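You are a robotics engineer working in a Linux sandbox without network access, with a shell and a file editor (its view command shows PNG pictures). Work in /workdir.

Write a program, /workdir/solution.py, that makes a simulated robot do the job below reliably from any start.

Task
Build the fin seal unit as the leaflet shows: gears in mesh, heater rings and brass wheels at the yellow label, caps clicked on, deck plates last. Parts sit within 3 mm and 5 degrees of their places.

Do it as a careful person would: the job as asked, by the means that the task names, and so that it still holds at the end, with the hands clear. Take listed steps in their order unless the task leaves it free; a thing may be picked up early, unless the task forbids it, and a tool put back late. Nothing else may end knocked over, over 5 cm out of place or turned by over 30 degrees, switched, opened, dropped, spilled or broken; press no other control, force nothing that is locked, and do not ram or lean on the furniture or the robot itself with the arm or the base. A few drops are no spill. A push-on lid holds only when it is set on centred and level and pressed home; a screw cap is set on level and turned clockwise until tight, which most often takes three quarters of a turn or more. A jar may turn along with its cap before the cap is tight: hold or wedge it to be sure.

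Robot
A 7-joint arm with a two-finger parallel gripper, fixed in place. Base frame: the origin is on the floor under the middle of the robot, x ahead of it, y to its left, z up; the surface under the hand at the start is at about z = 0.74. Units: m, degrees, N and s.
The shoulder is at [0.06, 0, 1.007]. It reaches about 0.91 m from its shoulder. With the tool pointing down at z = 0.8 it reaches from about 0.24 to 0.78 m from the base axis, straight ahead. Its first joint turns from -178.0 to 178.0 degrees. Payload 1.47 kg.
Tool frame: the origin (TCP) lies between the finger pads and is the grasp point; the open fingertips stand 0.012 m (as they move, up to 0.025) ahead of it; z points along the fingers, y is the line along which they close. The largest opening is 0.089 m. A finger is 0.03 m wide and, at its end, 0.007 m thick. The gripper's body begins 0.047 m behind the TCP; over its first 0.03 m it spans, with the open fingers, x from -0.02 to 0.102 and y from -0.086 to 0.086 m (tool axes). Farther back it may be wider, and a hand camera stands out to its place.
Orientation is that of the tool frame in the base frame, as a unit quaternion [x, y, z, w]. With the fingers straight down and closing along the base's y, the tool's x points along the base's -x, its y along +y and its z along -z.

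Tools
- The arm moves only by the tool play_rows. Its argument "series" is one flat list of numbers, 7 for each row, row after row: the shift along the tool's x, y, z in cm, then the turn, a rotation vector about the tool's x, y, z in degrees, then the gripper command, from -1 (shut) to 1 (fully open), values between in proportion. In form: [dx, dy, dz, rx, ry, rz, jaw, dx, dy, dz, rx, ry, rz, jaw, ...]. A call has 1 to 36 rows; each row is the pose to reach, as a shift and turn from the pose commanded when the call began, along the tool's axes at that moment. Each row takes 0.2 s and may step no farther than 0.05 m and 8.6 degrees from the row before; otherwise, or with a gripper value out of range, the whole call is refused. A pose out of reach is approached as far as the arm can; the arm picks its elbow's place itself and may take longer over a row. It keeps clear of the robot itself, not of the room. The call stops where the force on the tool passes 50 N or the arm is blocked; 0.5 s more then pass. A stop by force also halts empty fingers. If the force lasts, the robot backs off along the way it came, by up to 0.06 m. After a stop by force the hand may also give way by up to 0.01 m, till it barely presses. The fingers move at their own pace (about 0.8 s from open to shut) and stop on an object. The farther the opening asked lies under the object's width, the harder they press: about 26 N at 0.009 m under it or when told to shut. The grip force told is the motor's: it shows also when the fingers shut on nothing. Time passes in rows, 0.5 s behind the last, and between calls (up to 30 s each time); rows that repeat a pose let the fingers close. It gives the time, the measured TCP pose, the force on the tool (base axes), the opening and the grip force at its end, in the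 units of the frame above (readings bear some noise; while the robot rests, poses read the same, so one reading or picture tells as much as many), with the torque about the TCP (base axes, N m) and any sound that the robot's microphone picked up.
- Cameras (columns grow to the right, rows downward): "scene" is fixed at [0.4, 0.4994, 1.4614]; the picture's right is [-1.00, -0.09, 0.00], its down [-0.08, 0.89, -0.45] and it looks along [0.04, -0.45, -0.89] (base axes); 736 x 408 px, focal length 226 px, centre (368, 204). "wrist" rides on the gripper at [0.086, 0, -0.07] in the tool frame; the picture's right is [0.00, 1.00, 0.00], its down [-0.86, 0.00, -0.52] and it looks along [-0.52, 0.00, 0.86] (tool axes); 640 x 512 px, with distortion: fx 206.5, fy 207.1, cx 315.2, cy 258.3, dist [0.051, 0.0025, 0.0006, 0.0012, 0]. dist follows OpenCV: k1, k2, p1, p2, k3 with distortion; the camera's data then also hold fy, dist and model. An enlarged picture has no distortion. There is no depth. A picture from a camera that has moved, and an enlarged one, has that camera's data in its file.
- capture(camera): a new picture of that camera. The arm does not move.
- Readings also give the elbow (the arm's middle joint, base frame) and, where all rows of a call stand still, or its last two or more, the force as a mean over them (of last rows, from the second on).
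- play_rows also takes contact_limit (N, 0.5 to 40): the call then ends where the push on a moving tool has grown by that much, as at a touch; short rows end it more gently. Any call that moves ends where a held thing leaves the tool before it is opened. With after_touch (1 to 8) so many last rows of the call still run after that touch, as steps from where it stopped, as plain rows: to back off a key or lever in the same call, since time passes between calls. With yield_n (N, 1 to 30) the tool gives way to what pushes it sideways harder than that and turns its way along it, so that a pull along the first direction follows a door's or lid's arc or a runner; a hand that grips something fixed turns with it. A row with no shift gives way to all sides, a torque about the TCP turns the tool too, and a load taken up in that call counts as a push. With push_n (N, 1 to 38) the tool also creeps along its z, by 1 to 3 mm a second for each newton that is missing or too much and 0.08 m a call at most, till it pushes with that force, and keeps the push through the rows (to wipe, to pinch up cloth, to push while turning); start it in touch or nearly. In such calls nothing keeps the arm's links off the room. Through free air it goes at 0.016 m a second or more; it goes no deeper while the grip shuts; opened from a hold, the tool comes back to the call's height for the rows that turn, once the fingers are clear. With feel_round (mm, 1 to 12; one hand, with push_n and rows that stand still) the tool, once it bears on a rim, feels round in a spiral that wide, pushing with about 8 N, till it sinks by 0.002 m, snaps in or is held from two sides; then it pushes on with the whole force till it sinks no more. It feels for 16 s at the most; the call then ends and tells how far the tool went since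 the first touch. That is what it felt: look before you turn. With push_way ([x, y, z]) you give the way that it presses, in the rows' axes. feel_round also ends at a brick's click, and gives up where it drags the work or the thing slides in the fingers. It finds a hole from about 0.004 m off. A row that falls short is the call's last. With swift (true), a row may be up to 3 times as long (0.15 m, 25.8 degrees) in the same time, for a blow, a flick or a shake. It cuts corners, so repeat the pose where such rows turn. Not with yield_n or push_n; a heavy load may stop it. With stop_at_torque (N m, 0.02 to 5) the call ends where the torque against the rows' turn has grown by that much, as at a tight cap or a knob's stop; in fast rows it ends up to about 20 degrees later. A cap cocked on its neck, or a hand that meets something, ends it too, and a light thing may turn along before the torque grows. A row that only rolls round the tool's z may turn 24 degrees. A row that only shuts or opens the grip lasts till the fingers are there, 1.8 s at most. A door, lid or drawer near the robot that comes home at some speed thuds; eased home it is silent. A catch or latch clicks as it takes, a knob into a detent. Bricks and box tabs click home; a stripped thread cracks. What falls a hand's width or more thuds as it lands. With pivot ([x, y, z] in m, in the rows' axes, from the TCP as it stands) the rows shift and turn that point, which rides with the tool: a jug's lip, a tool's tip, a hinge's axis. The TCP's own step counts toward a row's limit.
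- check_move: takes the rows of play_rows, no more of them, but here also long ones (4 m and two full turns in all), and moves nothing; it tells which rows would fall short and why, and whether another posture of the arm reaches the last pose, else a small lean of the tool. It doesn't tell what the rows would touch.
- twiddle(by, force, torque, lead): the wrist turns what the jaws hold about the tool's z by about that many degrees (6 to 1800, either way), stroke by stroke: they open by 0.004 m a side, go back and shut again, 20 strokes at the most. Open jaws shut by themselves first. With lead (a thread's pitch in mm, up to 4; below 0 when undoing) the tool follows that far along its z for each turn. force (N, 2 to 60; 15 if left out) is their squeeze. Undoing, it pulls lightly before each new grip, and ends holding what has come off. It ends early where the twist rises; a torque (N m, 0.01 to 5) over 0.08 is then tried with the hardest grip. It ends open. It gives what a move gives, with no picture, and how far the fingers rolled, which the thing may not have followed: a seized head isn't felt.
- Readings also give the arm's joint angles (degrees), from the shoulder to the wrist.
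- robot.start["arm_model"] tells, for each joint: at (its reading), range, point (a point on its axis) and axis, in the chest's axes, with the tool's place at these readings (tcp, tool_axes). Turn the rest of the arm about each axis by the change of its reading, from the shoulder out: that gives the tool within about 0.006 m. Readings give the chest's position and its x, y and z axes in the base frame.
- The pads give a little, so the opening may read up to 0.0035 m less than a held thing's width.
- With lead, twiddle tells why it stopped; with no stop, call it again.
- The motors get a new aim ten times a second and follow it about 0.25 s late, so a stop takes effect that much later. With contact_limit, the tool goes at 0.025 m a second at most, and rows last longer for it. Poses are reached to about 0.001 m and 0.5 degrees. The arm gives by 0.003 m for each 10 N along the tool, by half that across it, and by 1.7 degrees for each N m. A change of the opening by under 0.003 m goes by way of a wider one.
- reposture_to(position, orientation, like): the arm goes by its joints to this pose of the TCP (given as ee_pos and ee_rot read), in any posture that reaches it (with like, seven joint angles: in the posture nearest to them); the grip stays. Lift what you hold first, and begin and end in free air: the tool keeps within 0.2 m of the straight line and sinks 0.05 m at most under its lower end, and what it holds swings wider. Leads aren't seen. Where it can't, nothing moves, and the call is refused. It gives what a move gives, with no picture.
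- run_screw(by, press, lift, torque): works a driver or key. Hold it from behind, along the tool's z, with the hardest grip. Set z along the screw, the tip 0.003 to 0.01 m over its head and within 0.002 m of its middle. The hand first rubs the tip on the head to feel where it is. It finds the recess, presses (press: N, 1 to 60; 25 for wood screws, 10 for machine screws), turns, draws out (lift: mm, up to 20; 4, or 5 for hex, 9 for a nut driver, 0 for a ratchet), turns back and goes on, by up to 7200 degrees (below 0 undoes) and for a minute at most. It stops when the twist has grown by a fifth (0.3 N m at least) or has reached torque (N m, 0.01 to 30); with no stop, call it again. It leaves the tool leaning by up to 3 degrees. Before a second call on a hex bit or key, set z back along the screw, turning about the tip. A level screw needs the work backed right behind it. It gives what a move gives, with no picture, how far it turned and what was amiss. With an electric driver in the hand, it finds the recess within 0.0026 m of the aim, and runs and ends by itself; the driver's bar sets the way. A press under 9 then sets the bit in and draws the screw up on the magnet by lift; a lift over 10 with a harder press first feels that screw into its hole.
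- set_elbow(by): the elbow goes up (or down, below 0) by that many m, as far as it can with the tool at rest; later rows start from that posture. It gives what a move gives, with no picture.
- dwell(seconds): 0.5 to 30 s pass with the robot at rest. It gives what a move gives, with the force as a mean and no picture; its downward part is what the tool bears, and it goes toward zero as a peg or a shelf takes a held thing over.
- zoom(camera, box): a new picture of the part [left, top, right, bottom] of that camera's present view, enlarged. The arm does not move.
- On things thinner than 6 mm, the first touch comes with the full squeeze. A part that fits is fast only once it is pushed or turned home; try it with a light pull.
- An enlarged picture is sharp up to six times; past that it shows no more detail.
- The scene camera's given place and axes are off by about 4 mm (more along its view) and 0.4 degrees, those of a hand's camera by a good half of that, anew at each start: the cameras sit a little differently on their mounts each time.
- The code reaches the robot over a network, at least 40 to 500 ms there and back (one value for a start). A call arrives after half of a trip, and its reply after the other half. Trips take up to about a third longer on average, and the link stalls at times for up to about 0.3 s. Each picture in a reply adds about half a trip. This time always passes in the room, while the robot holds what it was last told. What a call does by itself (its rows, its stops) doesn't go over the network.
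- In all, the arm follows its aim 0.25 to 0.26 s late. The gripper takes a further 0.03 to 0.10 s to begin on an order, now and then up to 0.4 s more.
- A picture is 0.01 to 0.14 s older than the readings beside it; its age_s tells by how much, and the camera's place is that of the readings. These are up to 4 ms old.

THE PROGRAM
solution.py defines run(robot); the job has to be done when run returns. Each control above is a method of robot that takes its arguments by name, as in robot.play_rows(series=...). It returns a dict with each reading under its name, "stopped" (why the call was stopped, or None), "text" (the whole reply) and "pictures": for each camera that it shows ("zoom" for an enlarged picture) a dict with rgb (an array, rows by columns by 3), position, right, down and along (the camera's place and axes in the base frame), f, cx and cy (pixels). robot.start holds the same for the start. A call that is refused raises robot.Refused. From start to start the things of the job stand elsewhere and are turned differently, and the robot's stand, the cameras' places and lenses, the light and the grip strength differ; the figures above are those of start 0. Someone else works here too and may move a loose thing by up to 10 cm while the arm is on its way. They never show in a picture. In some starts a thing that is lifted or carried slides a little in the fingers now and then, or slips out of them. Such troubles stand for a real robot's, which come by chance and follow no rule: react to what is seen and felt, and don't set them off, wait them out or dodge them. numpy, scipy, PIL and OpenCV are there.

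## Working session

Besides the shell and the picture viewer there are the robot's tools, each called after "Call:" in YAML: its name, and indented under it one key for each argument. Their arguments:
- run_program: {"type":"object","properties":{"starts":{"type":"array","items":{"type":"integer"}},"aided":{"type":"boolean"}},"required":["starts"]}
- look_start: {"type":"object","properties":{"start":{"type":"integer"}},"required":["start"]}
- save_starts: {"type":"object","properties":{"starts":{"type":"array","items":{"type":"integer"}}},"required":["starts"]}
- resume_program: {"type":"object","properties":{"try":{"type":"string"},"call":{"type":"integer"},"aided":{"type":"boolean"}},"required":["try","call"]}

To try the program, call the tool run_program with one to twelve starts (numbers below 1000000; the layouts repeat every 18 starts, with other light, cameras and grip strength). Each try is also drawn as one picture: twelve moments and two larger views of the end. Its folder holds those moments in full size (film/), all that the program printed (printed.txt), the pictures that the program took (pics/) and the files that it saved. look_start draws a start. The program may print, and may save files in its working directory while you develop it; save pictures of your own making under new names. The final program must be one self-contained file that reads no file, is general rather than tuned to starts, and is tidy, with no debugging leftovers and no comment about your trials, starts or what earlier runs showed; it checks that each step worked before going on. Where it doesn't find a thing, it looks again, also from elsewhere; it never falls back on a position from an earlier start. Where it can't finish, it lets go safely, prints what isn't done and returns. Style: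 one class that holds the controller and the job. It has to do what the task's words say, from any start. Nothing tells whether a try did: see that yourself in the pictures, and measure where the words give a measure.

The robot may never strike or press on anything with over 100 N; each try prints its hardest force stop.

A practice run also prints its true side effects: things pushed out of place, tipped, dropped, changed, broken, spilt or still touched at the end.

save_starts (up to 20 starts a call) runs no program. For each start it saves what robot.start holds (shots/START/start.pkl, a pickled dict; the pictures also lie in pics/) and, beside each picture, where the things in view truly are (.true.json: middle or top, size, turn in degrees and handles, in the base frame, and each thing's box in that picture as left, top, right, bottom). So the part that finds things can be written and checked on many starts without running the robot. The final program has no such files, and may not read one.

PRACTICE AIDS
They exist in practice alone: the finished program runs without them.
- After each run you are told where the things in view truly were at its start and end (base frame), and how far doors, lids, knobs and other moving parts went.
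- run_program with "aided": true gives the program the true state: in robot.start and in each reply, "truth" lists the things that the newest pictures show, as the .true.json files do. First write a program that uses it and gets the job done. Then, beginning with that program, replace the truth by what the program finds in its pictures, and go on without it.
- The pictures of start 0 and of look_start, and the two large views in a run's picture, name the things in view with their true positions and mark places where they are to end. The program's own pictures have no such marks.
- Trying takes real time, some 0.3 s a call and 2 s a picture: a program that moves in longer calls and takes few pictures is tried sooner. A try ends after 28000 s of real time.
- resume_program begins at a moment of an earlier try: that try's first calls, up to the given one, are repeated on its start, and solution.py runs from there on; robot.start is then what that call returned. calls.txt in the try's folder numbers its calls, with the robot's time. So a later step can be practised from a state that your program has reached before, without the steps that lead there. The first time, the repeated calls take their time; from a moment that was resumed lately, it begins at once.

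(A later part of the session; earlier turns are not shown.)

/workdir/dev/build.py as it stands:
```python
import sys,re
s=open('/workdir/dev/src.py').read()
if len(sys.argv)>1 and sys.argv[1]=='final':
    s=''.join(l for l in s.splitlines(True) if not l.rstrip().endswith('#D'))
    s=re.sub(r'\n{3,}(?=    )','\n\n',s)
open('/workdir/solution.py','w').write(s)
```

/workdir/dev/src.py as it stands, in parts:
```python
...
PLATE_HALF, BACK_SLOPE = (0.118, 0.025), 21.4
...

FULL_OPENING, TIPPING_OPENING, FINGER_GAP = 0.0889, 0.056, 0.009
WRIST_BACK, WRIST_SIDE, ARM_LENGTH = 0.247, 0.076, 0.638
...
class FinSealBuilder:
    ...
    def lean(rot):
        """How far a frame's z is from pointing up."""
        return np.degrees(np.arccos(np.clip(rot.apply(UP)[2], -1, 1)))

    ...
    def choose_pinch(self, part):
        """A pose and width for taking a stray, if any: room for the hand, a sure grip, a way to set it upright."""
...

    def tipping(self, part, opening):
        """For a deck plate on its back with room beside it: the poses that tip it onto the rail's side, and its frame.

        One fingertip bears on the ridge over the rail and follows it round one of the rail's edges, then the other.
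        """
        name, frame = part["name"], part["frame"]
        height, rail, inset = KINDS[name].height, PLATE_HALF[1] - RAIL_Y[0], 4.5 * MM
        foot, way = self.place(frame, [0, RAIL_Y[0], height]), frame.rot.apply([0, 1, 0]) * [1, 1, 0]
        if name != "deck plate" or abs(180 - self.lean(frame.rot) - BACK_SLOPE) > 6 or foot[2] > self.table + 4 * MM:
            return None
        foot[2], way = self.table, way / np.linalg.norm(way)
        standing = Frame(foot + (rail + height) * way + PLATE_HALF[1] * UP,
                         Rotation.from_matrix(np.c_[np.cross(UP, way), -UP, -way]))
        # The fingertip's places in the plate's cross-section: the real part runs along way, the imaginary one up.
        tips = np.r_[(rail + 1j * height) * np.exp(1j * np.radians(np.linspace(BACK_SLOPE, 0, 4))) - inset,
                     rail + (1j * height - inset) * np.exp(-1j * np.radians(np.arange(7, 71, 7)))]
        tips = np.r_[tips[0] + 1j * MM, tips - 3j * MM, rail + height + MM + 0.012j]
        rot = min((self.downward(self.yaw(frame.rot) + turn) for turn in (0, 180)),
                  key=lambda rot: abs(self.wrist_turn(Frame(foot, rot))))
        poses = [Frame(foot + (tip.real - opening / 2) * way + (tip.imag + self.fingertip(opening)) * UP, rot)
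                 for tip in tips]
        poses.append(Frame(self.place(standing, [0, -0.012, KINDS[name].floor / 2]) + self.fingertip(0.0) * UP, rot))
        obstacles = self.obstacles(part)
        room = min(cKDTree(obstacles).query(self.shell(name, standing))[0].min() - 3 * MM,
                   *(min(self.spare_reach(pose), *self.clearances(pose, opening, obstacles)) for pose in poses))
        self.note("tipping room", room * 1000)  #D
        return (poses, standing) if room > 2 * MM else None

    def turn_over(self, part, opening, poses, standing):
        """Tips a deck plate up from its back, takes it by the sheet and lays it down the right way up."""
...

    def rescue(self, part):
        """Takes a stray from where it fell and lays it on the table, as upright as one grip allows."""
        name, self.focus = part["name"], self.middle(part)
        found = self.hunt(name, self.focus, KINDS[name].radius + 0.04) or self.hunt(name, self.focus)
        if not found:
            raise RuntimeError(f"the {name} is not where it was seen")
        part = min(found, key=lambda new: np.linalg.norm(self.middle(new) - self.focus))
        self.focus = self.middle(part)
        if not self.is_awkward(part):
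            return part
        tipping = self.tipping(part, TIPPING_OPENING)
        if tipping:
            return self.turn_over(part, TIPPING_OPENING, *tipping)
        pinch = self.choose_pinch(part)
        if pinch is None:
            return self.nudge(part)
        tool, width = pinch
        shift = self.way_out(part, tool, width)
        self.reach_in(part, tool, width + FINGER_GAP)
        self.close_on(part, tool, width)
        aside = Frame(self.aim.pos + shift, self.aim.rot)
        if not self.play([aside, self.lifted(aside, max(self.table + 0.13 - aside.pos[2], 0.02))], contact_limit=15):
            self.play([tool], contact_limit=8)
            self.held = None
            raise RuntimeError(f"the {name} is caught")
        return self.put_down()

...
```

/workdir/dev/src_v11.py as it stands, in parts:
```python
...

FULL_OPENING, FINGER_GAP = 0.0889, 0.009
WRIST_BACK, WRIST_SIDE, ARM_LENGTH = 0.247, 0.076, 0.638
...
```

```bash
cd /workdir && cp dev/src.py dev/src_v13_tipping.py && python3 - <<'EOF'
s=open('dev/src.py').read()
a=s.index("    def tipping(self, part, opening):"); b=s.index("    def rescue(self, part):")
s=s[:a]+s[b:]
def rep(a,b):
    global s
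    assert s.count(a)==1,(a,s.count(a))
    s=s.replace(a,b)
rep('''        tipping = self.tipping(part, TIPPING_OPENING)
        if tipping:
            return self.turn_over(part, TIPPING_OPENING, *tipping)
        pinch = self.choose_pinch(part)
        if pinch is None:
''','''        pinch = self.choose_pinch(part)
        if pinch is None:
            if name == "deck plate" and self.lean(part["frame"].rot) > 170 - BACK_SLOPE:
                raise RuntimeError("the deck plate lies on its back, where the fingers cannot turn it over")
''')
rep("FULL_OPENING, TIPPING_OPENING, FINGER_GAP = 0.0889, 0.056, 0.009","FULL_OPENING, FINGER_GAP = 0.0889, 0.009")
open('dev/src.py','w').write(s)
EOF
grep -n '#X\|BACK_SLOPE' dev/src.py; diff <(grep -v '#D$' dev/src_v11.py) <(grep -v '#D$' dev/src.py)
```

```text
48:# A deck plate's x runs along its length; the rail lies at +y. On its back, it slopes by BACK_SLOPE degrees.
49:PLATE_HALF, BACK_SLOPE = (0.118, 0.025), 21.4
1174:        for rest in (0,) if KINDS[name].band else (0, -90, 180 - BACK_SLOPE):
1678:            if name == "deck plate" and self.lean(part["frame"].rot) > 170 - BACK_SLOPE:
47,48c47,48
< # A deck plate's x runs along its length; the rail lies at +y.
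< PLATE_HALF = (0.118, 0.025)
---
> # A deck plate's x runs along its length; the rail lies at +y. On its back, it slopes by BACK_SLOPE degrees.
> PLATE_HALF, BACK_SLOPE = (0.118, 0.025), 21.4
670,671c670,671
<             if part.get("stray") or on_table and not any(self.covers(*thing, xy) for thing in taken) and all(
<                     np.linalg.norm(self.middle(part) - self.middle(other)) > 0.01 for other in kept):
---
>             if part.get("stray") or on_table and not (any(self.covers(*thing, xy) for thing in taken)
>                                                       or self.coincides(part, kept, 0.01)):
674a675,679
>     def coincides(self, part, others, within):
>         """Whether one of the others may be the same thing: it lies that near, and both are round or both plates."""
>         return any(np.linalg.norm(self.middle(part) - self.middle(other)) < within
>                    and (part["name"] == "deck plate") == (other["name"] == "deck plate") for other in others)
> 
928a934
>         views = [view for view in views if len(self.visible(view, "base", self.base)) > 20]
978,979c984,999
<     def idler_map(self, view, maps, things):
<         """The idler has the table's colour: it shows against the base, and elsewhere by its many edges."""
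---
>     def load_on(self, view, plate):
>         """A mask over what lies on a deck plate, whose own edges run along it but for its ends and holes."""
>         way = np.diff(self.project(view, self.place(plate, [[-0.1, 0, 0.01], [0.1, 0, 0.01]])), axis=0)[0]
>         x, y = way / np.linalg.norm(way)
>         across, total = (np.sqrt(np.maximum(view["slopes"] @ np.float32(weights), 0))
>                          for weights in ((x * x, 2 * x * y, y * y), (1, 0, 1)))
>         points, floor = self.surface("deck plate")[:, :3], KINDS["deck plate"].floor
>         foreign = self.ramp(across - 0.3 * total, 0.008, 0.02) * self.silhouette(view, self.place(plate, points), MM)
>         for side in (-1, 1):
>             for own in (points[side * points[:, 0] > PLATE_HALF[0] - MM],
>                         self.circle(side * PIN[0], HOLE_Y, floor, HOLE_RADIUS)[:, :3]):
>                 foreign *= 1 - self.silhouette(view, self.place(plate, own), 3 * MM)
>         return self.ramp(cv2.GaussianBlur(foreign, (0, 0), 4 * MM * view["f"] / 0.3), 0.03, 0.1)
> 
>     def idler_map(self, view, maps, things, loads):
>         """The idler has the table's colour: it shows against the base or a plate, and elsewhere by its many edges."""
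986c1006
<         return np.maximum(rough, tan * self.silhouette(view, prisms[0][1], 0))
---
>         return np.maximum(rough, tan * np.maximum(self.silhouette(view, prisms[0][1], 0), loads))
991c1011,1013
<         like, shiny = self.idler_map(view, maps, things) if name == "idler" else maps[name], name in SHINY
---
>         loads = np.max([0 * maps["seen"]] + [self.load_on(view, frame) for thing, frame in things
>                                              if thing == "deck plate" != name], axis=0)
>         like, shiny = self.idler_map(view, maps, things, loads) if name == "idler" else maps[name], name in SHINY
1002a1025,1026
>             elif (thing, name) == ("deck plate", "brass wheel"):
>                 explained = np.maximum(explained, mask * (1 - maps["label"]))
1004a1029
>         explained *= 1 - loads
1049a1075,1078
>         else:
>             add(np.array([[x, RAIL_Y[0], 0, 1, 0, 0] for x in np.arange(-0.11, 0.11, spacing)]), -UP, -UP)
>             # Only the sheet's colour counts, so that the rail's does not favour one face over the other.
>             points[:, 3:] *= 1.5 * (points[:, 1:2] < RAIL_Y[0])
1121,1123c1150,1156
<         level = bettered(near[:1000] * [1, 1, 0] + (self.table + half) * UP, self.spin(yaws[:, None]).as_matrix(),
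<                          6, 3 * MM, 1.5 * MM)
<         places, turns = (np.vstack([a[:4], b[:7], c[:3]]) for a, b, c in zip((places, turns), rolled, level))
---
>         best = [(places[:4], turns[:4]), (rolled[0][:7], rolled[1][:7])]
>         for rest in (0,) if KINDS[name].band else (0, -90, 180 - BACK_SLOPE):
>             resting = Rotation.from_euler("ZX", np.c_[yaws, 0 * yaws + rest], degrees=True).as_matrix()
>             level = self.table - ((self.surface(name)[:, :3] - half * UP) @ resting[0, 2]).min()
>             places, turns = bettered(near[:1000] * [1, 1, 0] + level * UP, resting, 6, 3 * MM, 1.5 * MM)
>             best.append((places[:3], turns[:3]))
>         places, turns = map(np.vstack, zip(*best))
1126c1159
<         places, turns = bettered(places, np.vstack([turns] + [turns * [1, -1, -1]] * 3), 44, 3.5 * MM, MM)
---
>         places, turns = bettered(places, np.vstack([turns] + [turns * [-1, 1, -1]] * 3), 44, 3.5 * MM, MM)
1172,1174d1204
<         def coincides(others, within):
<             return any(np.linalg.norm(self.middle(part) - self.middle(other)) < within for other in others)
< 
1176c1206
<         if coincides(found, 0.015) or colour <= 0.2 and coincides(known, 8 * MM):
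---
>         if self.coincides(part, found, 0.015) or colour <= 0.2 and self.coincides(part, known, 8 * MM):
1178c1208
<         if outline > 0.25 and coincides(expected, 5 * MM):
---
>         if outline > 0.25 and self.coincides(part, expected, 5 * MM):
1218,1219c1248
<         self.loose = [part for part in self.loose + plain
<                       if all(np.linalg.norm(self.middle(part) - self.middle(new)) > 0.015 for new in found)]
---
>         self.loose = [part for part in self.loose + plain if not self.coincides(part, found, 0.015)]
1397a1427,1428
>         cleared = (self.span(part["name"], part["frame"], 0.012)[:, :2] - self.map_corner) / MAP_STEP
>         cv2.fillConvexPoly(self.bare, cv2.convexHull(cleared.astype(np.int32)), 1)
1554c1585,1586
<             return gaps.min() + 0.3 * min(gaps[-1], 0.03)
---
>             beyond = middle + self.spin(bearing).apply([[PUSH + 0.03, 0, 0]])
>             return gaps.min() + 0.3 * min(gaps[-1], 0.03) + self.on_map(self.tabletop, beyond)[0]
1606a1639,1640
>             if name == "deck plate" and self.lean(part["frame"].rot) > 170 - BACK_SLOPE:
>                 raise RuntimeError("the deck plate lies on its back, where the fingers cannot turn it over")
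1622c1656
<         """The tool's pose for laying the part in the hand on a bare place, well within reach."""
---
>         """The tool's pose for laying the part in the hand well within reach, best where the table was seen bare."""
1624,1628c1658,1661
<         room = cv2.distanceTransform(self.bare, cv2.DIST_L2, 3) * MAP_STEP
<         obstacles, steep = self.obstacles(), self.lean(attitude) < 172
<         tree, here = cKDTree(obstacles[:, :2]), self.polar(self.aim.pos)[1]
<         turns = (0, 50, -50, 90, -90, 130, -130) if steep else (np.clip(self.wrist_turn(self.aim), -160, 160),)
<         spots = []
---
>         bare, inland = (cv2.distanceTransform(np.uint8(layer), cv2.DIST_L2, 3) * MAP_STEP
>                         for layer in (self.bare, self.tabletop))
>         obstacles, here, now = self.obstacles(), self.polar(self.aim.pos)[1], self.wrist_turn(self.aim)
>         tree, turns, spots = cKDTree(obstacles[:, :2]), (np.clip(now, -160, 160), 0, 50, -50, 90, -90, 130, -130), []
1634,1635c1667
<             gap = min(self.on_map(room, rim).min(), 0.05)
<             gap = min(gap, tree.query(rim)[0].min()) if gap > 0.008 else 0
---
>             gap = tree.query(rim)[0].min() if self.on_map(inland, rim).min() > 0.015 else 0
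1637,1638c1669,1670
<                 spots.append((gap - 0.02 * np.linalg.norm(tool.pos[:2] - self.aim.pos[:2])
<                               - 3e-5 * abs(turn - self.wrist_turn(self.aim)), tool))
---
>                 spots.append((min(gap, self.on_map(bare, rim).min(), 0.05) + 0.3 * min(gap, 0.05)
>                               - 0.02 * np.linalg.norm(tool.pos[:2] - self.aim.pos[:2]) - 6e-5 * abs(turn - now), tool))
1689c1721
<         """Whether a look past the held part shows the base where it was."""
---
>         """Whether a look past the held part shows the base, or the deck plate that hides it, where it was."""
1691,1692c1723,1728
<         frame, share = self.fit([view], "base", self.base, (3 * MM, 3 * MM, 0, 0, 0, 2), (2 * MM, MM, MM))
<         return share > 0.35 and np.linalg.norm(frame.pos - self.base.pos) < 1.2 * MM
---
>         deck = [(slot.name, self.seat(slot), 0.45, 2 * MM) for slot in self.done if slot.name == "deck plate"]
>         for name, known, least_share, play in [("base", self.base, 0.35, 1.2 * MM)] + deck:
>             frame, share = self.fit([view], name, known, (3 * MM, 3 * MM, 0, 0, 0, 2), (2 * MM, MM, MM))
>             if share > least_share and np.linalg.norm(frame.pos - known.pos) < play:
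>                 return True
>         return False
1868c1904
<         if self.held:
---
>         if self.held and attempt < 2:
1869a1906,1907
>         elif self.held:
>             self.rise(self.table - self.aim.pos[2], contact_limit=4)
```

```bash
cd /workdir && grep -v '#D$' dev/src.py | sed -n '/def silhouette/,/def suspects/p'
```

```text
    def silhouette(self, view, points, margin):
        """A mask of the picture over a convex thing."""
        mask = np.zeros(view["rgb"].shape[:2], np.float32)
        hull = cv2.convexHull(np.clip(self.project(view, points), -9999, 9999).astype(np.int32))
        cv2.fillConvexPoly(mask, hull, 1)
        return cv2.polylines(mask, [hull], True, 1, int(1 + 2 * margin * view["f"] / 0.3))

    @staticmethod
    def broad(mask, radius):
        """Those parts of a mask that a disc of that radius fits into."""
        mask = cv2.morphologyEx(mask.astype(np.uint8), cv2.MORPH_CLOSE, np.ones((5, 5), np.uint8))
        core = cv2.distanceTransform(mask, cv2.DIST_L2, 5) > radius
        return cv2.distanceTransform(np.uint8(~core), cv2.DIST_L2, 5) < 1.2 * radius

    def prisms(self, things):
        """The name and the corners of each prism of the things; the base's plate comes first."""
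        return [(name, self.place(frame, np.vstack([outline[:, :3] + z * UP for z in heights])))
                for name, frame in things for outline, *heights in self.solids(name, 4 * MM)]

    def load_on(self, view, plate):
        """A mask over what lies on a deck plate, whose own edges run along it but for its ends and holes."""
        way = np.diff(self.project(view, self.place(plate, [[-0.1, 0, 0.01], [0.1, 0, 0.01]])), axis=0)[0]
        x, y = way / np.linalg.norm(way)
        across, total = (np.sqrt(np.maximum(view["slopes"] @ np.float32(weights), 0))
                         for weights in ((x * x, 2 * x * y, y * y), (1, 0, 1)))
        points, floor = self.surface("deck plate")[:, :3], KINDS["deck plate"].floor
        foreign = self.ramp(across - 0.3 * total, 0.008, 0.02) * self.silhouette(view, self.place(plate, points), MM)
        for side in (-1, 1):
            for own in (points[side * points[:, 0] > PLATE_HALF[0] - MM],
                        self.circle(side * PIN[0], HOLE_Y, floor, HOLE_RADIUS)[:, :3]):
                foreign *= 1 - self.silhouette(view, self.place(plate, own), 3 * MM)
        return self.ramp(cv2.GaussianBlur(foreign, (0, 0), 4 * MM * view["f"] / 0.3), 0.03, 0.1)

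    def idler_map(self, view, maps, things, loads):
        """The idler has the table's colour: it shows against the base or a plate, and elsewhere by its many edges."""
        tan, prisms = np.maximum(maps["table"], maps["idler"]), self.prisms(things)
        inside = cv2.erode(np.float32(tan > 0.3), np.ones((7, 7)))
        rough = np.sqrt(view["slopes"][..., 0] + view["slopes"][..., 2]) * inside
        for _, points in prisms:
            rough *= 1 - self.silhouette(view, points, 5 * MM)
        rough = self.ramp(cv2.GaussianBlur(rough, (0, 0), 2.5 * MM * view["f"] / 0.3), 0.008, 0.02)
        return np.maximum(rough, tan * np.maximum(self.silhouette(view, prisms[0][1], 0), loads))

    def evidence(self, view, name, things):
        """For each pixel, how much it speaks for a part of that kind that is none of the known things."""
        maps = self.colours(view["rgb"], self.past_hand(view) > 0.5, 0.3 / view["f"])
        loads = np.max([0 * maps["seen"]] + [self.load_on(view, frame) for thing, frame in things
                                             if thing == "deck plate" != name], axis=0)
        like, shiny = self.idler_map(view, maps, things, loads) if name == "idler" else maps[name], name in SHINY
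        matrix = self.camera(view) @ self.plane(self.map_corner, MAP_STEP, self.table)
        explained = 1 - cv2.warpPerspective(self.tabletop, matrix, like.shape[::-1])
        if len(self.leaflet):
            explained = np.maximum(explained, self.silhouette(view, self.leaflet, 6 * MM))
        if shiny and KINDS[name].band:
            explained = np.maximum(explained, self.broad(like > 0.4, 0.02 * view["f"] / 0.3))
        for thing, points in self.prisms(things)[1:]:
            mask = self.silhouette(view, points, 1.5 * MM)
            on_top = np.pi * (KINDS[name].radius * view["f"] / 0.22) ** 2 if thing == "deck plate" else 0
            if thing == "steel gear" and shiny:
                explained = np.maximum(explained, mask * cv2.dilate(maps[thing], np.ones((5, 5))))
            elif (thing, name) == ("deck plate", "brass wheel"):
                explained = np.maximum(explained, mask * (1 - maps["label"]))
            elif thing == name or shiny or (maps[name] * mask).sum() > max(0.2 * mask.sum(), on_top):
                explained = np.maximum(explained, mask)
        explained *= 1 - loads
        against = 0.15 if shiny else 0.3 + 0.5 * np.maximum(maps["table"], maps["base"])
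        view["evidence"], view["seen"] = (like * (1 - explained) - against * (maps["seen"] - like)), maps["seen"]
        view["depth"] = self.depth(view, np.vstack([self.shell(*thing, 2 * MM) for thing in things]))

    def depth(self, view, points):
        """For each pixel, how far off the nearest of the points is."""
        depth, away = np.ones(view["rgb"].shape[:2], np.float32), (points - view["position"]) @ view["axes"][2]
        col, row = np.clip(self.project(view, points).round(), 0, np.subtract(depth.shape[::-1], 1)).astype(int).T
        np.minimum.at(depth, (row, col), away)
        return cv2.erode(depth, np.ones((int(0.01 * view["f"]) | 1,) * 2, np.uint8))

    def pattern(self, name):
        """A part's coloured points and its edges, about its middle.

        An edge is a point, its direction, the normals of its two sides and whether it is sharp.
        """
        kind = KINDS[name]
        spacing, top = min(kind.radius / 4, 0.009), kind.floor or kind.height
        points, edges = self.surface(name, spacing).copy(), []

        def add(line, one, other, sharp=1):
            edges.append(np.hstack([line, 0 * line[:, :3] + one, 0 * line[:, :3] + other, 0 * line[:, :1] + sharp]))

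        for outline, low, high in self.solids(name, spacing)[bool(kind.teeth):]:
            out = np.cross(outline[:, 3:], UP)
            for z, normal in ((high, UP), (low, -UP))[:2 - bool(low)]:
                add(outline + [0, 0, z, 0, 0, 0], out, normal)
            for z in np.linspace(low, high, 5)[1:4] if kind.band else ():
                add(np.c_[outline[:, :3] + z * UP, 0 * out + UP],
                    *(self.spin(turn / len(out)).apply(out) for turn in (-180, 180)), sharp=0)
        for z, normal in ((top, UP), (0, -UP)):
            for turn, side in itertools.product(range(kind.teeth), (-1, 1)):
                flank = np.array([[kind.radius - 2.1 * MM, side * 1.5 * MM, z], [1, -0.2 * side, 0]])
                add(self.spin(360 * turn / kind.teeth).apply(flank).reshape(1, 6), normal, normal)
            for x in () if kind.band else (-PIN[0], PIN[0]):
                add(self.circle(x, HOLE_Y, z, HOLE_RADIUS, 20), normal, normal)
        if kind.band:
            for radius in kind.rims[1:]:
                add(self.circle(0, 0, kind.height, radius, 16), UP, UP)
            for radius in kind.rims[1:] or (BORE,):
                add(self.circle(0, 0, 0, radius, 16), -UP, -UP)
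            radius = np.hypot(points[:, 0], points[:, 1])
            points[:, :2] *= np.minimum((kind.root or 1) / (radius[:, None] + 1e-9), 1)
            covered = (points[:, 2] == kind.floor) & (points[:, 5] > 0) & (radius < kind.grip / 2)
            points = points[(points[:, 5] == 0) | (radius >= kind.band[0]) & (radius <= kind.band[1] + MM) & ~covered]
        else:
            add(np.array([[x, RAIL_Y[0], 0, 1, 0, 0] for x in np.arange(-0.11, 0.11, spacing)]), -UP, -UP)
            # Only the sheet's colour counts, so that the rail's does not favour one face over the other.
            points[:, 3:] *= 1.5 * (points[:, 1:2] < RAIL_Y[0])
        edges = np.vstack(edges)
        points[:, 2] -= top / 2
        edges[:, 2] -= top / 2
        return points.astype(np.float32), edges.astype(np.float32), top / 2

    def agreement(self, views, pattern, places, turns):
        """For each of many poses, how well the pictures show the part's colour and its edges there."""
        (points, edges, half), colour, outline = pattern, 0.0, 0.0
        for view in views:
            camera = self.camera(view)
            matrix = (camera[:, :3] @ turns).transpose(0, 2, 1).astype(np.float32)
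            origin = (places @ camera[:, :3].T + camera[:, 3])[:, None].astype(np.float32)
            eye = np.einsum("nij,ni->nj", turns, view["position"] - places).astype(np.float32)
            eye /= np.linalg.norm(eye, axis=1, keepdims=True)
            highest = np.where(eye[:, 2:] > -0.3, 1, half + 0.1 * MM)
            seen = points[:, :3] @ matrix + origin
            facing = np.maximum(eye @ points[:, 3:].T, 0) * (points[:, 2] < highest)
            uv = seen[..., :2] / seen[..., 2:]
            facing *= seen[..., 2] < self.sample(view["depth"], uv) + 5 * MM
            colour += (self.sample(view["evidence"], uv) * facing).mean(1) / 0.28
            seen, way = edges[:, :3] @ matrix + origin, edges[:, 3:6] @ matrix
            uv = seen[..., :2] / seen[..., 2:]
            x, y = np.moveaxis(way[..., :2] - uv * way[..., 2:], 2, 0)
            one, other = eye @ edges[:, 6:9].T, eye @ edges[:, 9:12].T
            shown = (np.maximum(one, other) > 0) & (np.minimum(one, other) < edges[:, 12]) & (edges[:, 2] < highest)
            xx, xy, yy = np.moveaxis(self.sample(view["soft"], uv), 2, 0)
            along = np.maximum((xx * x * x + 2 * xy * x * y + yy * y * y) / (x * x + y * y + 1e-9), 0)
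            across, along = np.sqrt(np.maximum(xx + yy - along, 0)), np.sqrt(along)
            outline += ((across - along) / (across + along + 0.02) * shown).sum(1) / (shown.sum(1) + 1e-9)
        return colour / len(views), outline / len(views)

    def find_pose(self, views, name, places):
        """The part's best pose near any of the places: tries many at random, then betters the best step by step."""
        pattern, random = self.pattern(name), np.random.default_rng(0)
        points, _, half = pattern
        levers = np.sqrt((points[:, :3] ** 2).sum(1, keepdims=True) - points[:, :3] ** 2).max(0)
        angles = random.uniform([-180, -25, -180], [180, 25, 180], (len(places), 3))
        turns = Rotation.from_euler("ZYX", angles, degrees=True).as_matrix()

        def sunk(places, turns):
            spots = places[:, None] + points[:, :3] @ turns.transpose(0, 2, 1)
            inside = (spots[..., 2] < self.on_map(self.relief, spots) - 2 * MM).mean(1)
            return 50 * np.maximum(self.table - spots[..., 2].min(1) - MM, 0) + 2 * np.maximum(inside - 0.05, 0)

        def rated(places, turns):
            colour, outline = self.agreement(views, pattern, places, turns)
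            return 0.6 * colour + outline - sunk(places, turns)

        def bettered(places, turns, count, largest, smallest):
            for step, size in enumerate(np.geomspace(largest, smallest, 6)):
                for view in views:
                    blur = np.clip(0.5 * size, 0.3 * MM, 1.2 * MM) * view["f"] / 0.3
                    view["soft"] = cv2.GaussianBlur(view["slopes"], (0, 0), blur)
                if step == 0:
                    best = np.argsort(-rated(places, turns))[:count]
                    places, turns = places[best], turns[best]
                noise = random.normal(0, size, (count, 60, 6)) * random.random((count, 60, 1))
                noise[:, 0] = 0
                spins = Rotation.from_rotvec((noise[..., 3:] / levers).reshape(-1, 3)).as_matrix()
                places, turns = (places[:, None] + noise[..., :3]).reshape(-1, 3), np.repeat(turns, 60, 0) @ spins
                best = rated(places, turns).reshape(count, 60).argmax(1) + 60 * np.arange(count)
                places, turns = places[best], turns[best]
            order = np.argsort(-rated(places, turns))
            return places[order], turns[order]

        places, turns = bettered(places, turns, 24, 6 * MM, 2 * MM)
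        rolls = np.c_[180 * random.integers(2, size=4000), random.uniform(-180, 180, 4000)]
        near = places[0] + random.normal(0, KINDS[name].height / 3, (4000, 3))
        rolled = bettered(near, turns[0] @ Rotation.from_euler("ZX", rolls, degrees=True).as_matrix(),
                          24, 4 * MM, 1.5 * MM)
        yaws = np.degrees(np.arctan2(turns[0, 1, 0], turns[0, 0, 0])) + rolls[:1000, 0] + rolls[:1000, 1] / 40
        best = [(places[:4], turns[:4]), (rolled[0][:7], rolled[1][:7])]
        for rest in (0,) if KINDS[name].band else (0, -90, 180 - BACK_SLOPE):
            resting = Rotation.from_euler("ZX", np.c_[yaws, 0 * yaws + rest], degrees=True).as_matrix()
            level = self.table - ((self.surface(name)[:, :3] - half * UP) @ resting[0, 2]).min()
            places, turns = bettered(near[:1000] * [1, 1, 0] + level * UP, resting, 6, 3 * MM, 1.5 * MM)
            best.append((places[:3], turns[:3]))
        places, turns = map(np.vstack, zip(*best))
        # One face is easily taken for the other, so each pose is also tried turned over and a thickness aside.
        places = np.vstack([places + side * 2 * half * turns[:, :, 2] for side in (0, 0, -1, 1)])
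        places, turns = bettered(places, np.vstack([turns] + [turns * [-1, 1, -1]] * 3), 44, 3.5 * MM, MM)
        places, turns = bettered(places, turns, 6, MM, 0.25 * MM)
        colour, outline = self.agreement(views, pattern, places[:1], turns[:1])
        frame = Frame(places[0] - turns[0] @ (half * UP), Rotation.from_matrix(turns[0]))
        return frame, float(colour[0]), float(outline[0] - sunk(places[:1], turns[:1])[0])

    def votes(self, views, name, cells):
        """For each point in the room, how well the pictures that show it agree on the part's colour there."""
        total, count = 0.0, 0.0
        for view in views:
            uv, blur = self.project(view, cells), 0.5 * min(KINDS[name].radius, 0.025) * view["f"] / 0.3
            total += np.sqrt(self.sample(cv2.GaussianBlur(np.maximum(view["evidence"], 0), (0, 0), blur), uv))
            count += self.sample(view["seen"], uv)
        return total / np.maximum(count, min(len(views), 3))

    def any_lying(self, views, name, centre, half, expected):
        """The parts of that kind within half of the centre. One that is not upright on the table is a stray.

        expected holds other sightings there: they may bear out a match, or lie hidden under it.
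        """
        kind, found = KINDS[name], []
        cells = np.array([self.grid(half, 5 * MM) + np.r_[centre[:2], self.table + z]
                          for z in np.arange(5, 100, 5) * MM])
        for _ in range(4):
            votes = self.votes(views, name, cells)
            if votes.max() < 0.3 - self.leniency:
                break
            peak = cells[np.unravel_index(votes.argmax(), votes.shape)]
            odds = (votes ** 6 * (np.linalg.norm(cells - peak, axis=2) < 0.03 + kind.radius)).ravel()
            places = np.random.default_rng(0).choice(cells.reshape(-1, 3), 5000, p=odds / odds.sum())
            frame, colour, outline = self.find_pose(views, name, places)
            if name in REVERSIBLE and frame.rot.apply(UP)[2] < 0:
                frame = self.chain(frame, Frame(kind.height * UP, self.downward(0)))
            part = {"name": name, "frame": self.squared(name, frame), "score": min(1.6 * outline + 0.2 * colour, 1)}
            part["stray"] = (self.lean(frame.rot) > (12 if kind.band else 4)
                             or abs(frame.pos[2] - self.table) > 4 * MM)
            if self.is_credible(part, colour, outline, found, expected):
                found.append(part)
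            for view in views:
                for points in (self.shell(name, frame), self.circle(*peak, 6 * MM)[:, :3]):
                    view["evidence"] = np.minimum(view["evidence"], 1 - self.silhouette(view, points, 2 * MM))
        return [part if part["stray"] else dict(part, frame=self.flat(self.middle(part), self.yaw(part["frame"].rot)))
                for part in found]

    def is_credible(self, part, colour, outline, found, expected):
        """Whether a match is clear enough, and is neither found already nor another thing of the same shape."""
        known = [{"name": name, "frame": frame} for name, frame in self.things()[1:]]
        if self.coincides(part, found, 0.015) or colour <= 0.2 and self.coincides(part, known, 8 * MM):
            return False
        if outline > 0.25 and self.coincides(part, expected, 5 * MM):
            return True
        least = 0.28 + 0.07 * (part["name"] in SHINY) - 0.1 * colour if colour > 0.2 else 0.5
        return outline > least - self.leniency and (
            outline + 0.6 * colour > 0.7 or self.is_borne(part, found + expected))

    def is_borne(self, part, others):
        """Whether the part rests on the table or on something else."""
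        shell = self.shell(part["name"], part["frame"])
        things = self.things() + [(other["name"], other["frame"]) for other in others]
        gap = cKDTree(np.vstack([self.shell(*thing) for thing in things])).query(shell)[0].min()
        return min(gap, shell[:, 2].min() - self.table) < 6 * MM

    def squared(self, name, frame):
        """A round part on the table lies on a face or squarely on its side: the frame, set right to that."""
        lean, axis = self.lean(frame.rot), np.cross(UP, frame.rot.apply(UP))
        off, lowest = self.wrap(lean, 90), self.shell(name, frame)[:, 2].min()
        if not KINDS[name].band or lean < 45 or abs(off) > 10 or lowest > self.table + 3 * MM:
            return frame
        return self.turned(frame, self.place(frame, KINDS[name].height / 2 * UP), -off * axis / np.linalg.norm(axis))

    def middle(self, part):
        return self.place(part["frame"], KINDS[part["name"]].height / 2 * UP)

    def hunt(self, name, point, half=0.16):
        """Looks at a place from four sides and maps it anew; gives the parts of that kind, however they lie."""
        centre, views = np.r_[point[:2], self.table + 0.03], []
        self.opening = FULL_OPENING
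        for turn in np.array([135, 45, -45, -135]) * np.copysign(1, self.wrist_turn(self.aim)):
            self.travel(self.overlook(centre, self.polar(centre)[1] + turn, 0, 0.24 + 0.5 * half, 0.1))
            views.append(self.look(self.circle(*centre, half + 0.01)[:, :3], 330))
        former = [part for part in self.loose
                  if part["name"] == name and np.linalg.norm(self.middle(part)[:2] - centre[:2]) < half - 0.02]
        for part in former:
            self.forget(part)
        plain = [part for view in views for part in self.round_parts(view, centre, half) if part["score"] > 0.7]
        self.remember([part for part in plain if part["name"] != name])
        self.weigh(views, name)
        plain = [part for part in plain if part["name"] == name]
        found = self.any_lying(views, name, centre, half, former + plain)
        self.loose = [part for part in self.loose + plain if not self.coincides(part, found, 0.015)]
        self.remember(found + [part for part in former if any(self.lies_on(new, part) for new in found)])
        return found

    def lies_on(self, upper, lower):
        """Whether one part lies on top of another, and so hides it."""
        rise = self.middle(upper)[2] - self.middle(lower)[2]
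        return (not lower.get("stray") and rise > 0.7 * KINDS[lower["name"]].height
                and self.covers(lower["name"], lower["frame"], self.middle(upper)))

    def weigh(self, views, name):
        """Marks in each view what may be a part of that kind other than those that are known for sure."""
        unsure = [part["frame"] for part in self.loose if part["score"] < 0.7]
        things = [thing for thing in self.things() if not any(thing[1] is frame for frame in unsure)]
        for view in views:
            self.evidence(view, name, things)
        self.relief = self.heights([thing for thing in things if thing[1].pos[2] < self.table + 0.04])

    def heights(self, things):
        """A map of how high the things stand, shrunk a little at their sides."""
        points = np.vstack([self.shell(*thing, 2 * MM) for thing in things])
        relief = np.full((MAP_SIZE, MAP_SIZE), self.table, np.float32)
        col, row = np.clip(((points[:, :2] - self.map_corner) / MAP_STEP).round(), 0, MAP_SIZE - 1).astype(int).T
        np.maximum.at(relief, (row, col), points[:, 2])
        return cv2.erode(relief, np.ones((3, 3), np.uint8))

    def suspects(self, views, name):
```

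```bash
cd /workdir && python3 dev/build.py final && python3 /tmp/lint.py; awk 'length>120' solution.py | head; grep -n '#X\|#D\|self.note\|truth\|class Exp\|open(' solution.py; wc -l solution.py; python3 -c "import solution; print('imports')"; cp dev/src.py dev/src_v14.py; md5sum solution.py
```

```text
[]
1931 solution.py
imports
689542acebe2443b19235bf03994de1c  solution.py
```

Call:
run_program:
  starts: [128,129,130]

```text
start 128: the program ran to its end; ended at 828 s after 569 calls; force stops 0; side effects: none; picture: runs/040_start128/film.png
truly, at the start (base frame, m): fin seal base middle [0.673, -0.122, 0.783], turned -99.0 degrees; steel gear middle [0.463, 0.053, 0.749], turned -109.0 degrees; plain spacer middle [0.413, 0.224, 0.747], turned -32.0 degrees; green pulling wheel middle [0.404, -0.341, 0.746], turned 179.0 degrees; steel gear middle [0.485, 0.196, 0.749], turned 28.0 degrees; plain spacer middle [0.439, 0.338, 0.747], turned 59.0 degrees; green pulling wheel middle [0.582, -0.314, 0.746], turned -16.0 degrees; steel gear middle [0.593, 0.07, 0.749], turned -51.0 degrees; heater ring middle [0.448, -0.496, 0.747], turned -88.0 degrees; brass sealing wheel middle [0.491, -0.34, 0.746], turned -89.0 degrees; steel gear middle [0.611, 0.229, 0.749], turned -44.0 degrees; heater ring middle [0.642, -0.476, 0.747], turned -78.0 degrees; brass sealing wheel middle [0.494, -0.418, 0.746], turned -129.0 degrees; nylon idler gear middle [0.685, 0.073, 0.749], turned 140.0 degrees; deck plate middle [0.448, -0.159, 0.75], turned -91.0 degrees; deck plate middle [0.532, -0.131, 0.75], turned -93.0 degrees
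truly, at the end (base frame, m): fin seal base middle [0.673, -0.122, 0.783], turned -99.0 degrees; steel gear middle [0.655, -0.074, 0.766], turned -81.0 degrees; green pulling wheel middle [0.705, -0.081, 0.796], turned -48.0 degrees; steel gear middle [0.641, -0.163, 0.766], turned -45.0 degrees; green pulling wheel middle [0.655, -0.074, 0.796], turned -36.0 degrees; steel gear middle [0.704, -0.081, 0.766], turned -18.0 degrees; heater ring middle [0.641, -0.162, 0.783], turned -82.0 degrees; brass sealing wheel middle [0.691, -0.17, 0.796], turned -131.0 degrees; steel gear middle [0.691, -0.17, 0.766], turned -36.0 degrees; heater ring middle [0.691, -0.17, 0.783], turned -2.0 degrees; brass sealing wheel middle [0.641, -0.163, 0.796], turned -148.0 degrees; nylon idler gear middle [0.698, -0.125, 0.766], turned 127.0 degrees; deck plate middle [0.701, -0.127, 0.83], turned -99.0 degrees; deck plate middle [0.646, -0.118, 0.83], turned 81.0 degrees
Attempt 1: the steel gear does not lie as it was seen.
Attempt 1: the steel gear slipped out of the fingers.
Attempt 1: the spacer slipped out of the fingers.
The fin seal unit is built.

start 129: the program ran to its end; ended at 1142 s after 598 calls; force stops 0; side effects: none; picture: runs/040_start129/film.png
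truly, at the start (base frame, m): fin seal base middle [0.589, 0.306, 0.783], turned 125.0 degrees; steel gear middle [0.303, 0.313, 0.749], turned 68.0 degrees; plain spacer middle [0.16, 0.571, 0.747], turned -103.0 degrees; green pulling wheel middle [0.615, 0.001, 0.746], turned 40.0 degrees; steel gear middle [0.2, 0.474, 0.749], turned 109.0 degrees; plain spacer middle [0.461, 0.407, 0.747], turned 61.0 degrees; green pulling wheel middle [0.648, 0.107, 0.746], turned -43.0 degrees; steel gear middle [0.373, 0.381, 0.749], turned -34.0 degrees; heater ring middle [0.731, -0.215, 0.747], turned -112.0 degrees; brass sealing wheel middle [0.681, -0.064, 0.746], turned 71.0 degrees; steel gear middle [0.306, 0.511, 0.749], turned 27.0 degrees; heater ring middle [0.789, -0.071, 0.747], turned -50.0 degrees; brass sealing wheel middle [0.708, 0.036, 0.746], turned 101.0 degrees; nylon idler gear middle [0.42, 0.45, 0.749], turned 26.0 degrees; deck plate middle [0.442, 0.093, 0.75], turned -45.0 degrees; deck plate middle [0.496, 0.147, 0.75], turned -41.0 degrees
truly, at the end (base frame, m): fin seal base middle [0.589, 0.306, 0.783], turned 125.0 degrees; steel gear middle [0.584, 0.357, 0.766], turned -89.0 degrees; green pulling wheel middle [0.635, 0.284, 0.796], turned 28.0 degrees; steel gear middle [0.594, 0.255, 0.766], turned 26.0 degrees; green pulling wheel middle [0.595, 0.255, 0.796], turned -103.0 degrees; steel gear middle [0.543, 0.329, 0.766], turned -10.0 degrees; brass sealing wheel middle [0.543, 0.329, 0.796], turned 28.0 degrees; steel gear middle [0.635, 0.283, 0.766], turned 35.0 degrees; brass sealing wheel middle [0.584, 0.357, 0.796], turned -175.0 degrees; nylon idler gear middle [0.568, 0.292, 0.766], turned 13.0 degrees; deck plate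 middle [0.442, 0.093, 0.75], turned -45.0 degrees; deck plate middle [0.496, 0.147, 0.75], turned -41.0 degrees; shaft cap middle [0.584, 0.357, 0.81], turned -16.0 degrees; shaft cap middle [0.635, 0.283, 0.81], turned 169.0 degrees; shaft cap middle [0.543, 0.329, 0.81], turned 160.0 degrees; shaft cap middle [0.909, 0.174, 0.751], turned -46.0 degrees
Attempt 1: the cap slipped out of the fingers.
Attempt 2: the fingers cannot get at the cap.
Attempt 3: the fingers cannot get at the cap.
Attempt 4: the fingers cannot get at the cap.
Attempt 5: the fingers cannot get at the cap.
Attempt 6: the fingers cannot get at the cap.
Attempt 7: the fingers cannot get at the cap.
Attempt 8: the fingers cannot get at the cap.
Attempt 9: the fingers cannot get at the cap.
Attempt 10: the fingers cannot get at the cap.
Not fitted: cap, deck plate, deck plate

start 130: the program ran to its end; ended at 824 s after 572 calls; force stops 0; side effects: none; picture: runs/040_start130/film.png
truly, at the start (base frame, m): fin seal base middle [0.614, -0.201, 0.783], turned -90.0 degrees; steel gear middle [0.416, -0.017, 0.749], turned -100.0 degrees; plain spacer middle [0.548, 0.283, 0.747], turned 107.0 degrees; green pulling wheel middle [0.375, -0.391, 0.746], turned -101.0 degrees; steel gear middle [0.441, 0.075, 0.749], turned 37.0 degrees; plain spacer middle [0.528, 0.239, 0.747], turned -118.0 degrees; green pulling wheel middle [0.546, -0.413, 0.746], turned -50.0 degrees; steel gear middle [0.549, -0.018, 0.749], turned -84.0 degrees; heater ring middle [0.504, -0.562, 0.747], turned 11.0 degrees; brass sealing wheel middle [0.457, -0.442, 0.746], turned -49.0 degrees; steel gear middle [0.553, 0.163, 0.749], turned 14.0 degrees; heater ring middle [0.487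, -0.632, 0.747], turned 50.0 degrees; brass sealing wheel middle [0.585, -0.501, 0.746], turned 119.0 degrees; nylon idler gear middle [0.634, 0.057, 0.749], turned 95.0 degrees; deck plate middle [0.376, -0.195, 0.75], turned -90.0 degrees; deck plate middle [0.469, -0.191, 0.75], turned -84.0 degrees
truly, at the end (base frame, m): fin seal base middle [0.614, -0.201, 0.783], turned -90.0 degrees; steel gear middle [0.589, -0.246, 0.766], turned 35.0 degrees; green pulling wheel middle [0.639, -0.156, 0.796], turned -120.0 degrees; steel gear middle [0.639, -0.246, 0.766], turned -10.0 degrees; green pulling wheel middle [0.589, -0.156, 0.796], turned -53.0 degrees; steel gear middle [0.589, -0.156, 0.766], turned 0.0 degrees; brass sealing wheel middle [0.639, -0.246, 0.796], turned -84.0 degrees; steel gear middle [0.639, -0.156, 0.766], turned -45.0 degrees; brass sealing wheel middle [0.589, -0.246, 0.796], turned 104.0 degrees; nylon idler gear middle [0.639, -0.201, 0.766], turned 90.0 degrees; deck plate middle [0.587, -0.2, 0.83], turned 90.0 degrees; deck plate middle [0.642, -0.201, 0.83], turned -90.0 degrees; fin seal leaflet middle [0.818, -0.141, 0.873], turned -93.0 degrees
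Attempt 1: the steel gear is not between the fingers.
The fin seal unit is built.
```

View /workdir/runs/040_start129/film.png

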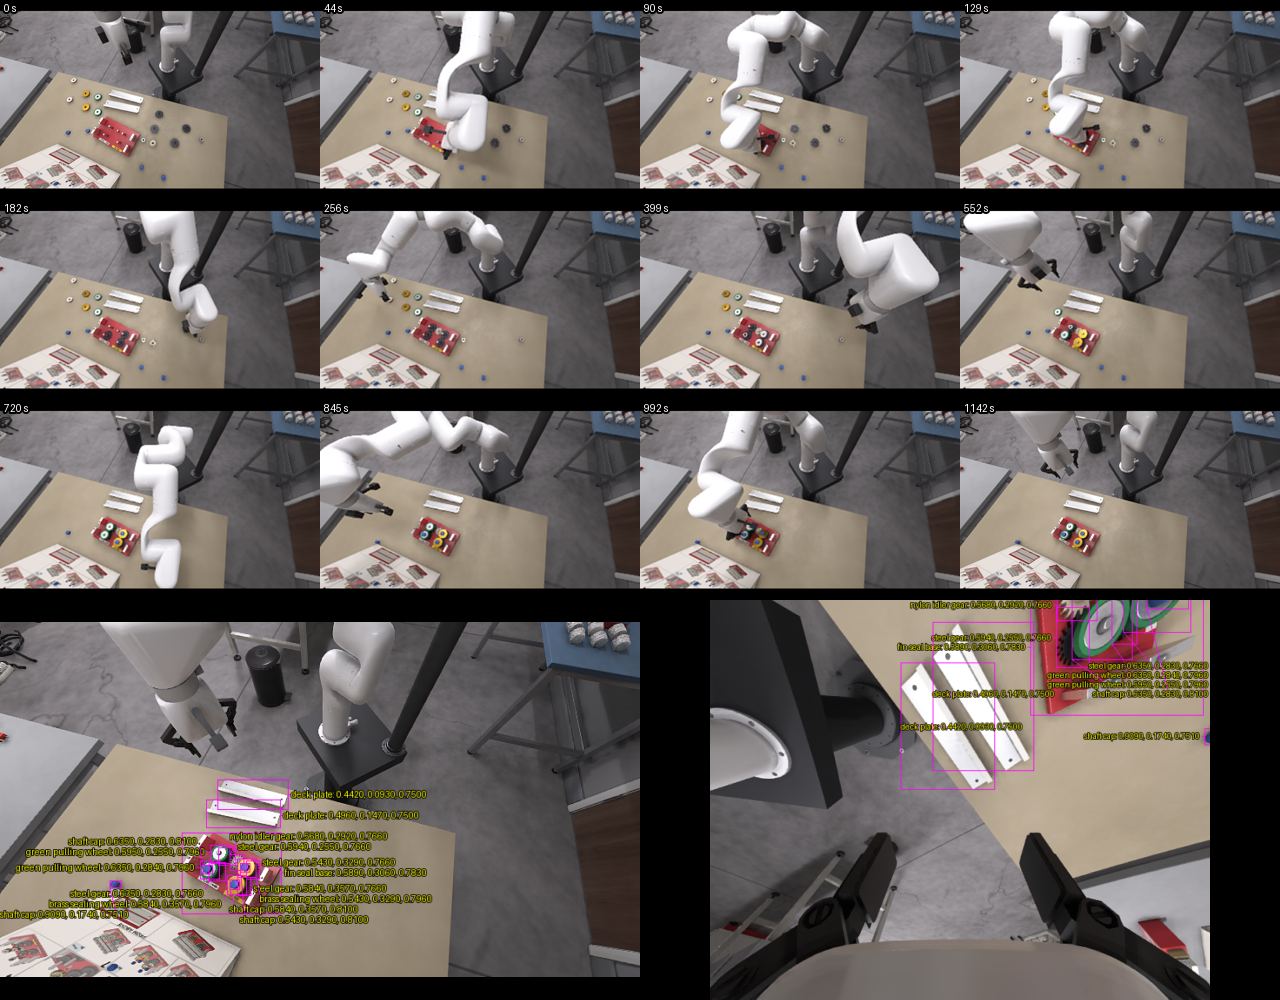

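```bash
cd /workdir; ls runs/040_start129 runs/040_start129/film; ls runs/040_start129/pics | wc -l; cat dev/sh3.py; cat dev/off.py | head -60; cat dev/exp_rec.py
```

```text
runs/040_start129:
calls.txt
film
film.png
pics
printed.txt
solution.py

runs/040_start129/film:
00_0s.png
01_44s.png
02_90s.png
03_129s.png
04_182s.png
05_256s.png
06_399s.png
07_552s.png
08_720s.png
09_845s.png
10_992s.png
11_1142s.png
356
from off import *
run=sys.argv[1]; a,b_=map(int,sys.argv[2].split(':')); cols=int(sys.argv[3]); sc=float(sys.argv[4])
fs=sorted(glob.glob(f'runs/{run}/pics/*_zoom.png')); print(len(fs)); fs=fs[a:b_ or None]
sheet([(np.array(Image.open(f).convert('RGB')),os.path.basename(f)[:3]) for f in fs],'pics/a.png',cols,sc)
import sys,glob,pickle,time,json,os,io; sys.path.insert(0,'/workdir/dev')
from src import *
import src
from PIL import Image
class Fake:
    def __init__(s): s.start=pickle.load(open('/workdir/shots/0/start.pkl','rb'))
def make():
    cwd=os.getcwd(); os.chdir('/tmp'); b=FinSealBuilder(Fake()); os.chdir(cwd); b.log=sys.stdout; return b
def view(b,f):
    d=pickle.load(open(f,'rb')); b.mount=d['mount'].copy(); b.table=d['table']; b.base=d['base'] and Frame(*d['base'])
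    b.state=dict(b.state,ee_pos=d['tool'][0],ee_rot=d['tool'][1].as_quat(),width=d['width'])
    b.held=d.get("held") and Held(d["held"][0],Frame(*d["held"][1]),Frame(*d["held"][1]),KINDS[d["held"][0]].grip); b.done=[SLOTS[i] for i in d.get("done",[])]
    v=b.prepare(d['picture']); v['raw']=d['picture']['rgb']; return v
def draw(b,v,name,frame,gain=1):
    im=np.clip(v['raw'].astype(float)*gain,0,255).astype(np.uint8).copy(); e=b.visible(v,name,frame)
    for u in b.project(v,b.place(frame,e[:,:3])): cv2.circle(im,(int(round(u[0])),int(round(u[1]))),1,(0,255,0),-1)
    return im
def sheet(ims,out,cols=4,sc=0.6):
    w,h=int(640*sc),int(512*sc); rows=(len(ims)+cols-1)//cols; S=np.zeros((h*rows,w*cols,3),np.uint8)
    for i,im in enumerate(ims):
        t=None
        if isinstance(im,tuple): im,t=im
        k=min(w/im.shape[1],h/im.shape[0]); im=cv2.resize(im,None,fx=k,fy=k,interpolation=cv2.INTER_AREA)[:h,:w].copy()
        if t: cv2.putText(im,str(t),(3,13),0,0.45,(255,255,0),1)
        S[(i//cols)*h:(i//cols)*h+im.shape[0],(i%cols)*w:(i%cols)*w+im.shape[1]]=im
    Image.fromarray(S).save(out)


ODDS = {"cap": 0.7, "spacer": 0.8, "heater ring": 0.4, "idler": 0.3, "steel gear": 0.25, "deck plate": 0.2}


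class Exp(FinSealBuilder):
    def __init__(self, robot):
        super().__init__(robot)
        self.rng = np.random.default_rng(int(abs(self.lens["f"] * 1000 + self.aim.pos[0] * 1e5)) % 100000)
        self.seen = set()

    def install(self, slot):
        rng = self.rng
        if slot not in self.seen and rng.random() < ODDS.get(slot.name, 0.25):
            self.seen.add(slot)
            goal, unit = self.raised(self.choose_pose(slot)), rng.random() < 0.45
            self.rise_clear()
            path = self.arc(self.aim, goal)
            n = len(path) - 1 - int(rng.integers(0, 3)) if unit else int(rng.integers(0, max(len(path) - 4, 1)))
            n = max(n, 1)
            self.play(path[:n], 0.048)
            self.held, series, last = None, [], self.aim
            for i, pose in enumerate((path[n:] + [goal] * 3)[:3]):
                w = 2 * (KINDS[slot.name].grip + 0.006) / FULL_OPENING - 1
                series += [*100 * self.local(self.aim, pose.pos), *(self.aim.rot.inv() * pose.rot).as_rotvec(degrees=True), w]
                last = pose
            self.state = self.robot.play_rows(series=[float(x) for x in series])
            self.aim, self.focus = last, path[min(n, len(path) - 1)].pos
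            self.note("DROP", slot.name, unit, self.local(self.base, self.focus) * 1000, self.state.get("heard"))
            raise RuntimeError("dropped on purpose")
        self.seen.add(slot)
        super().install(slot)


def run(robot):
    Exp(robot).build()
```

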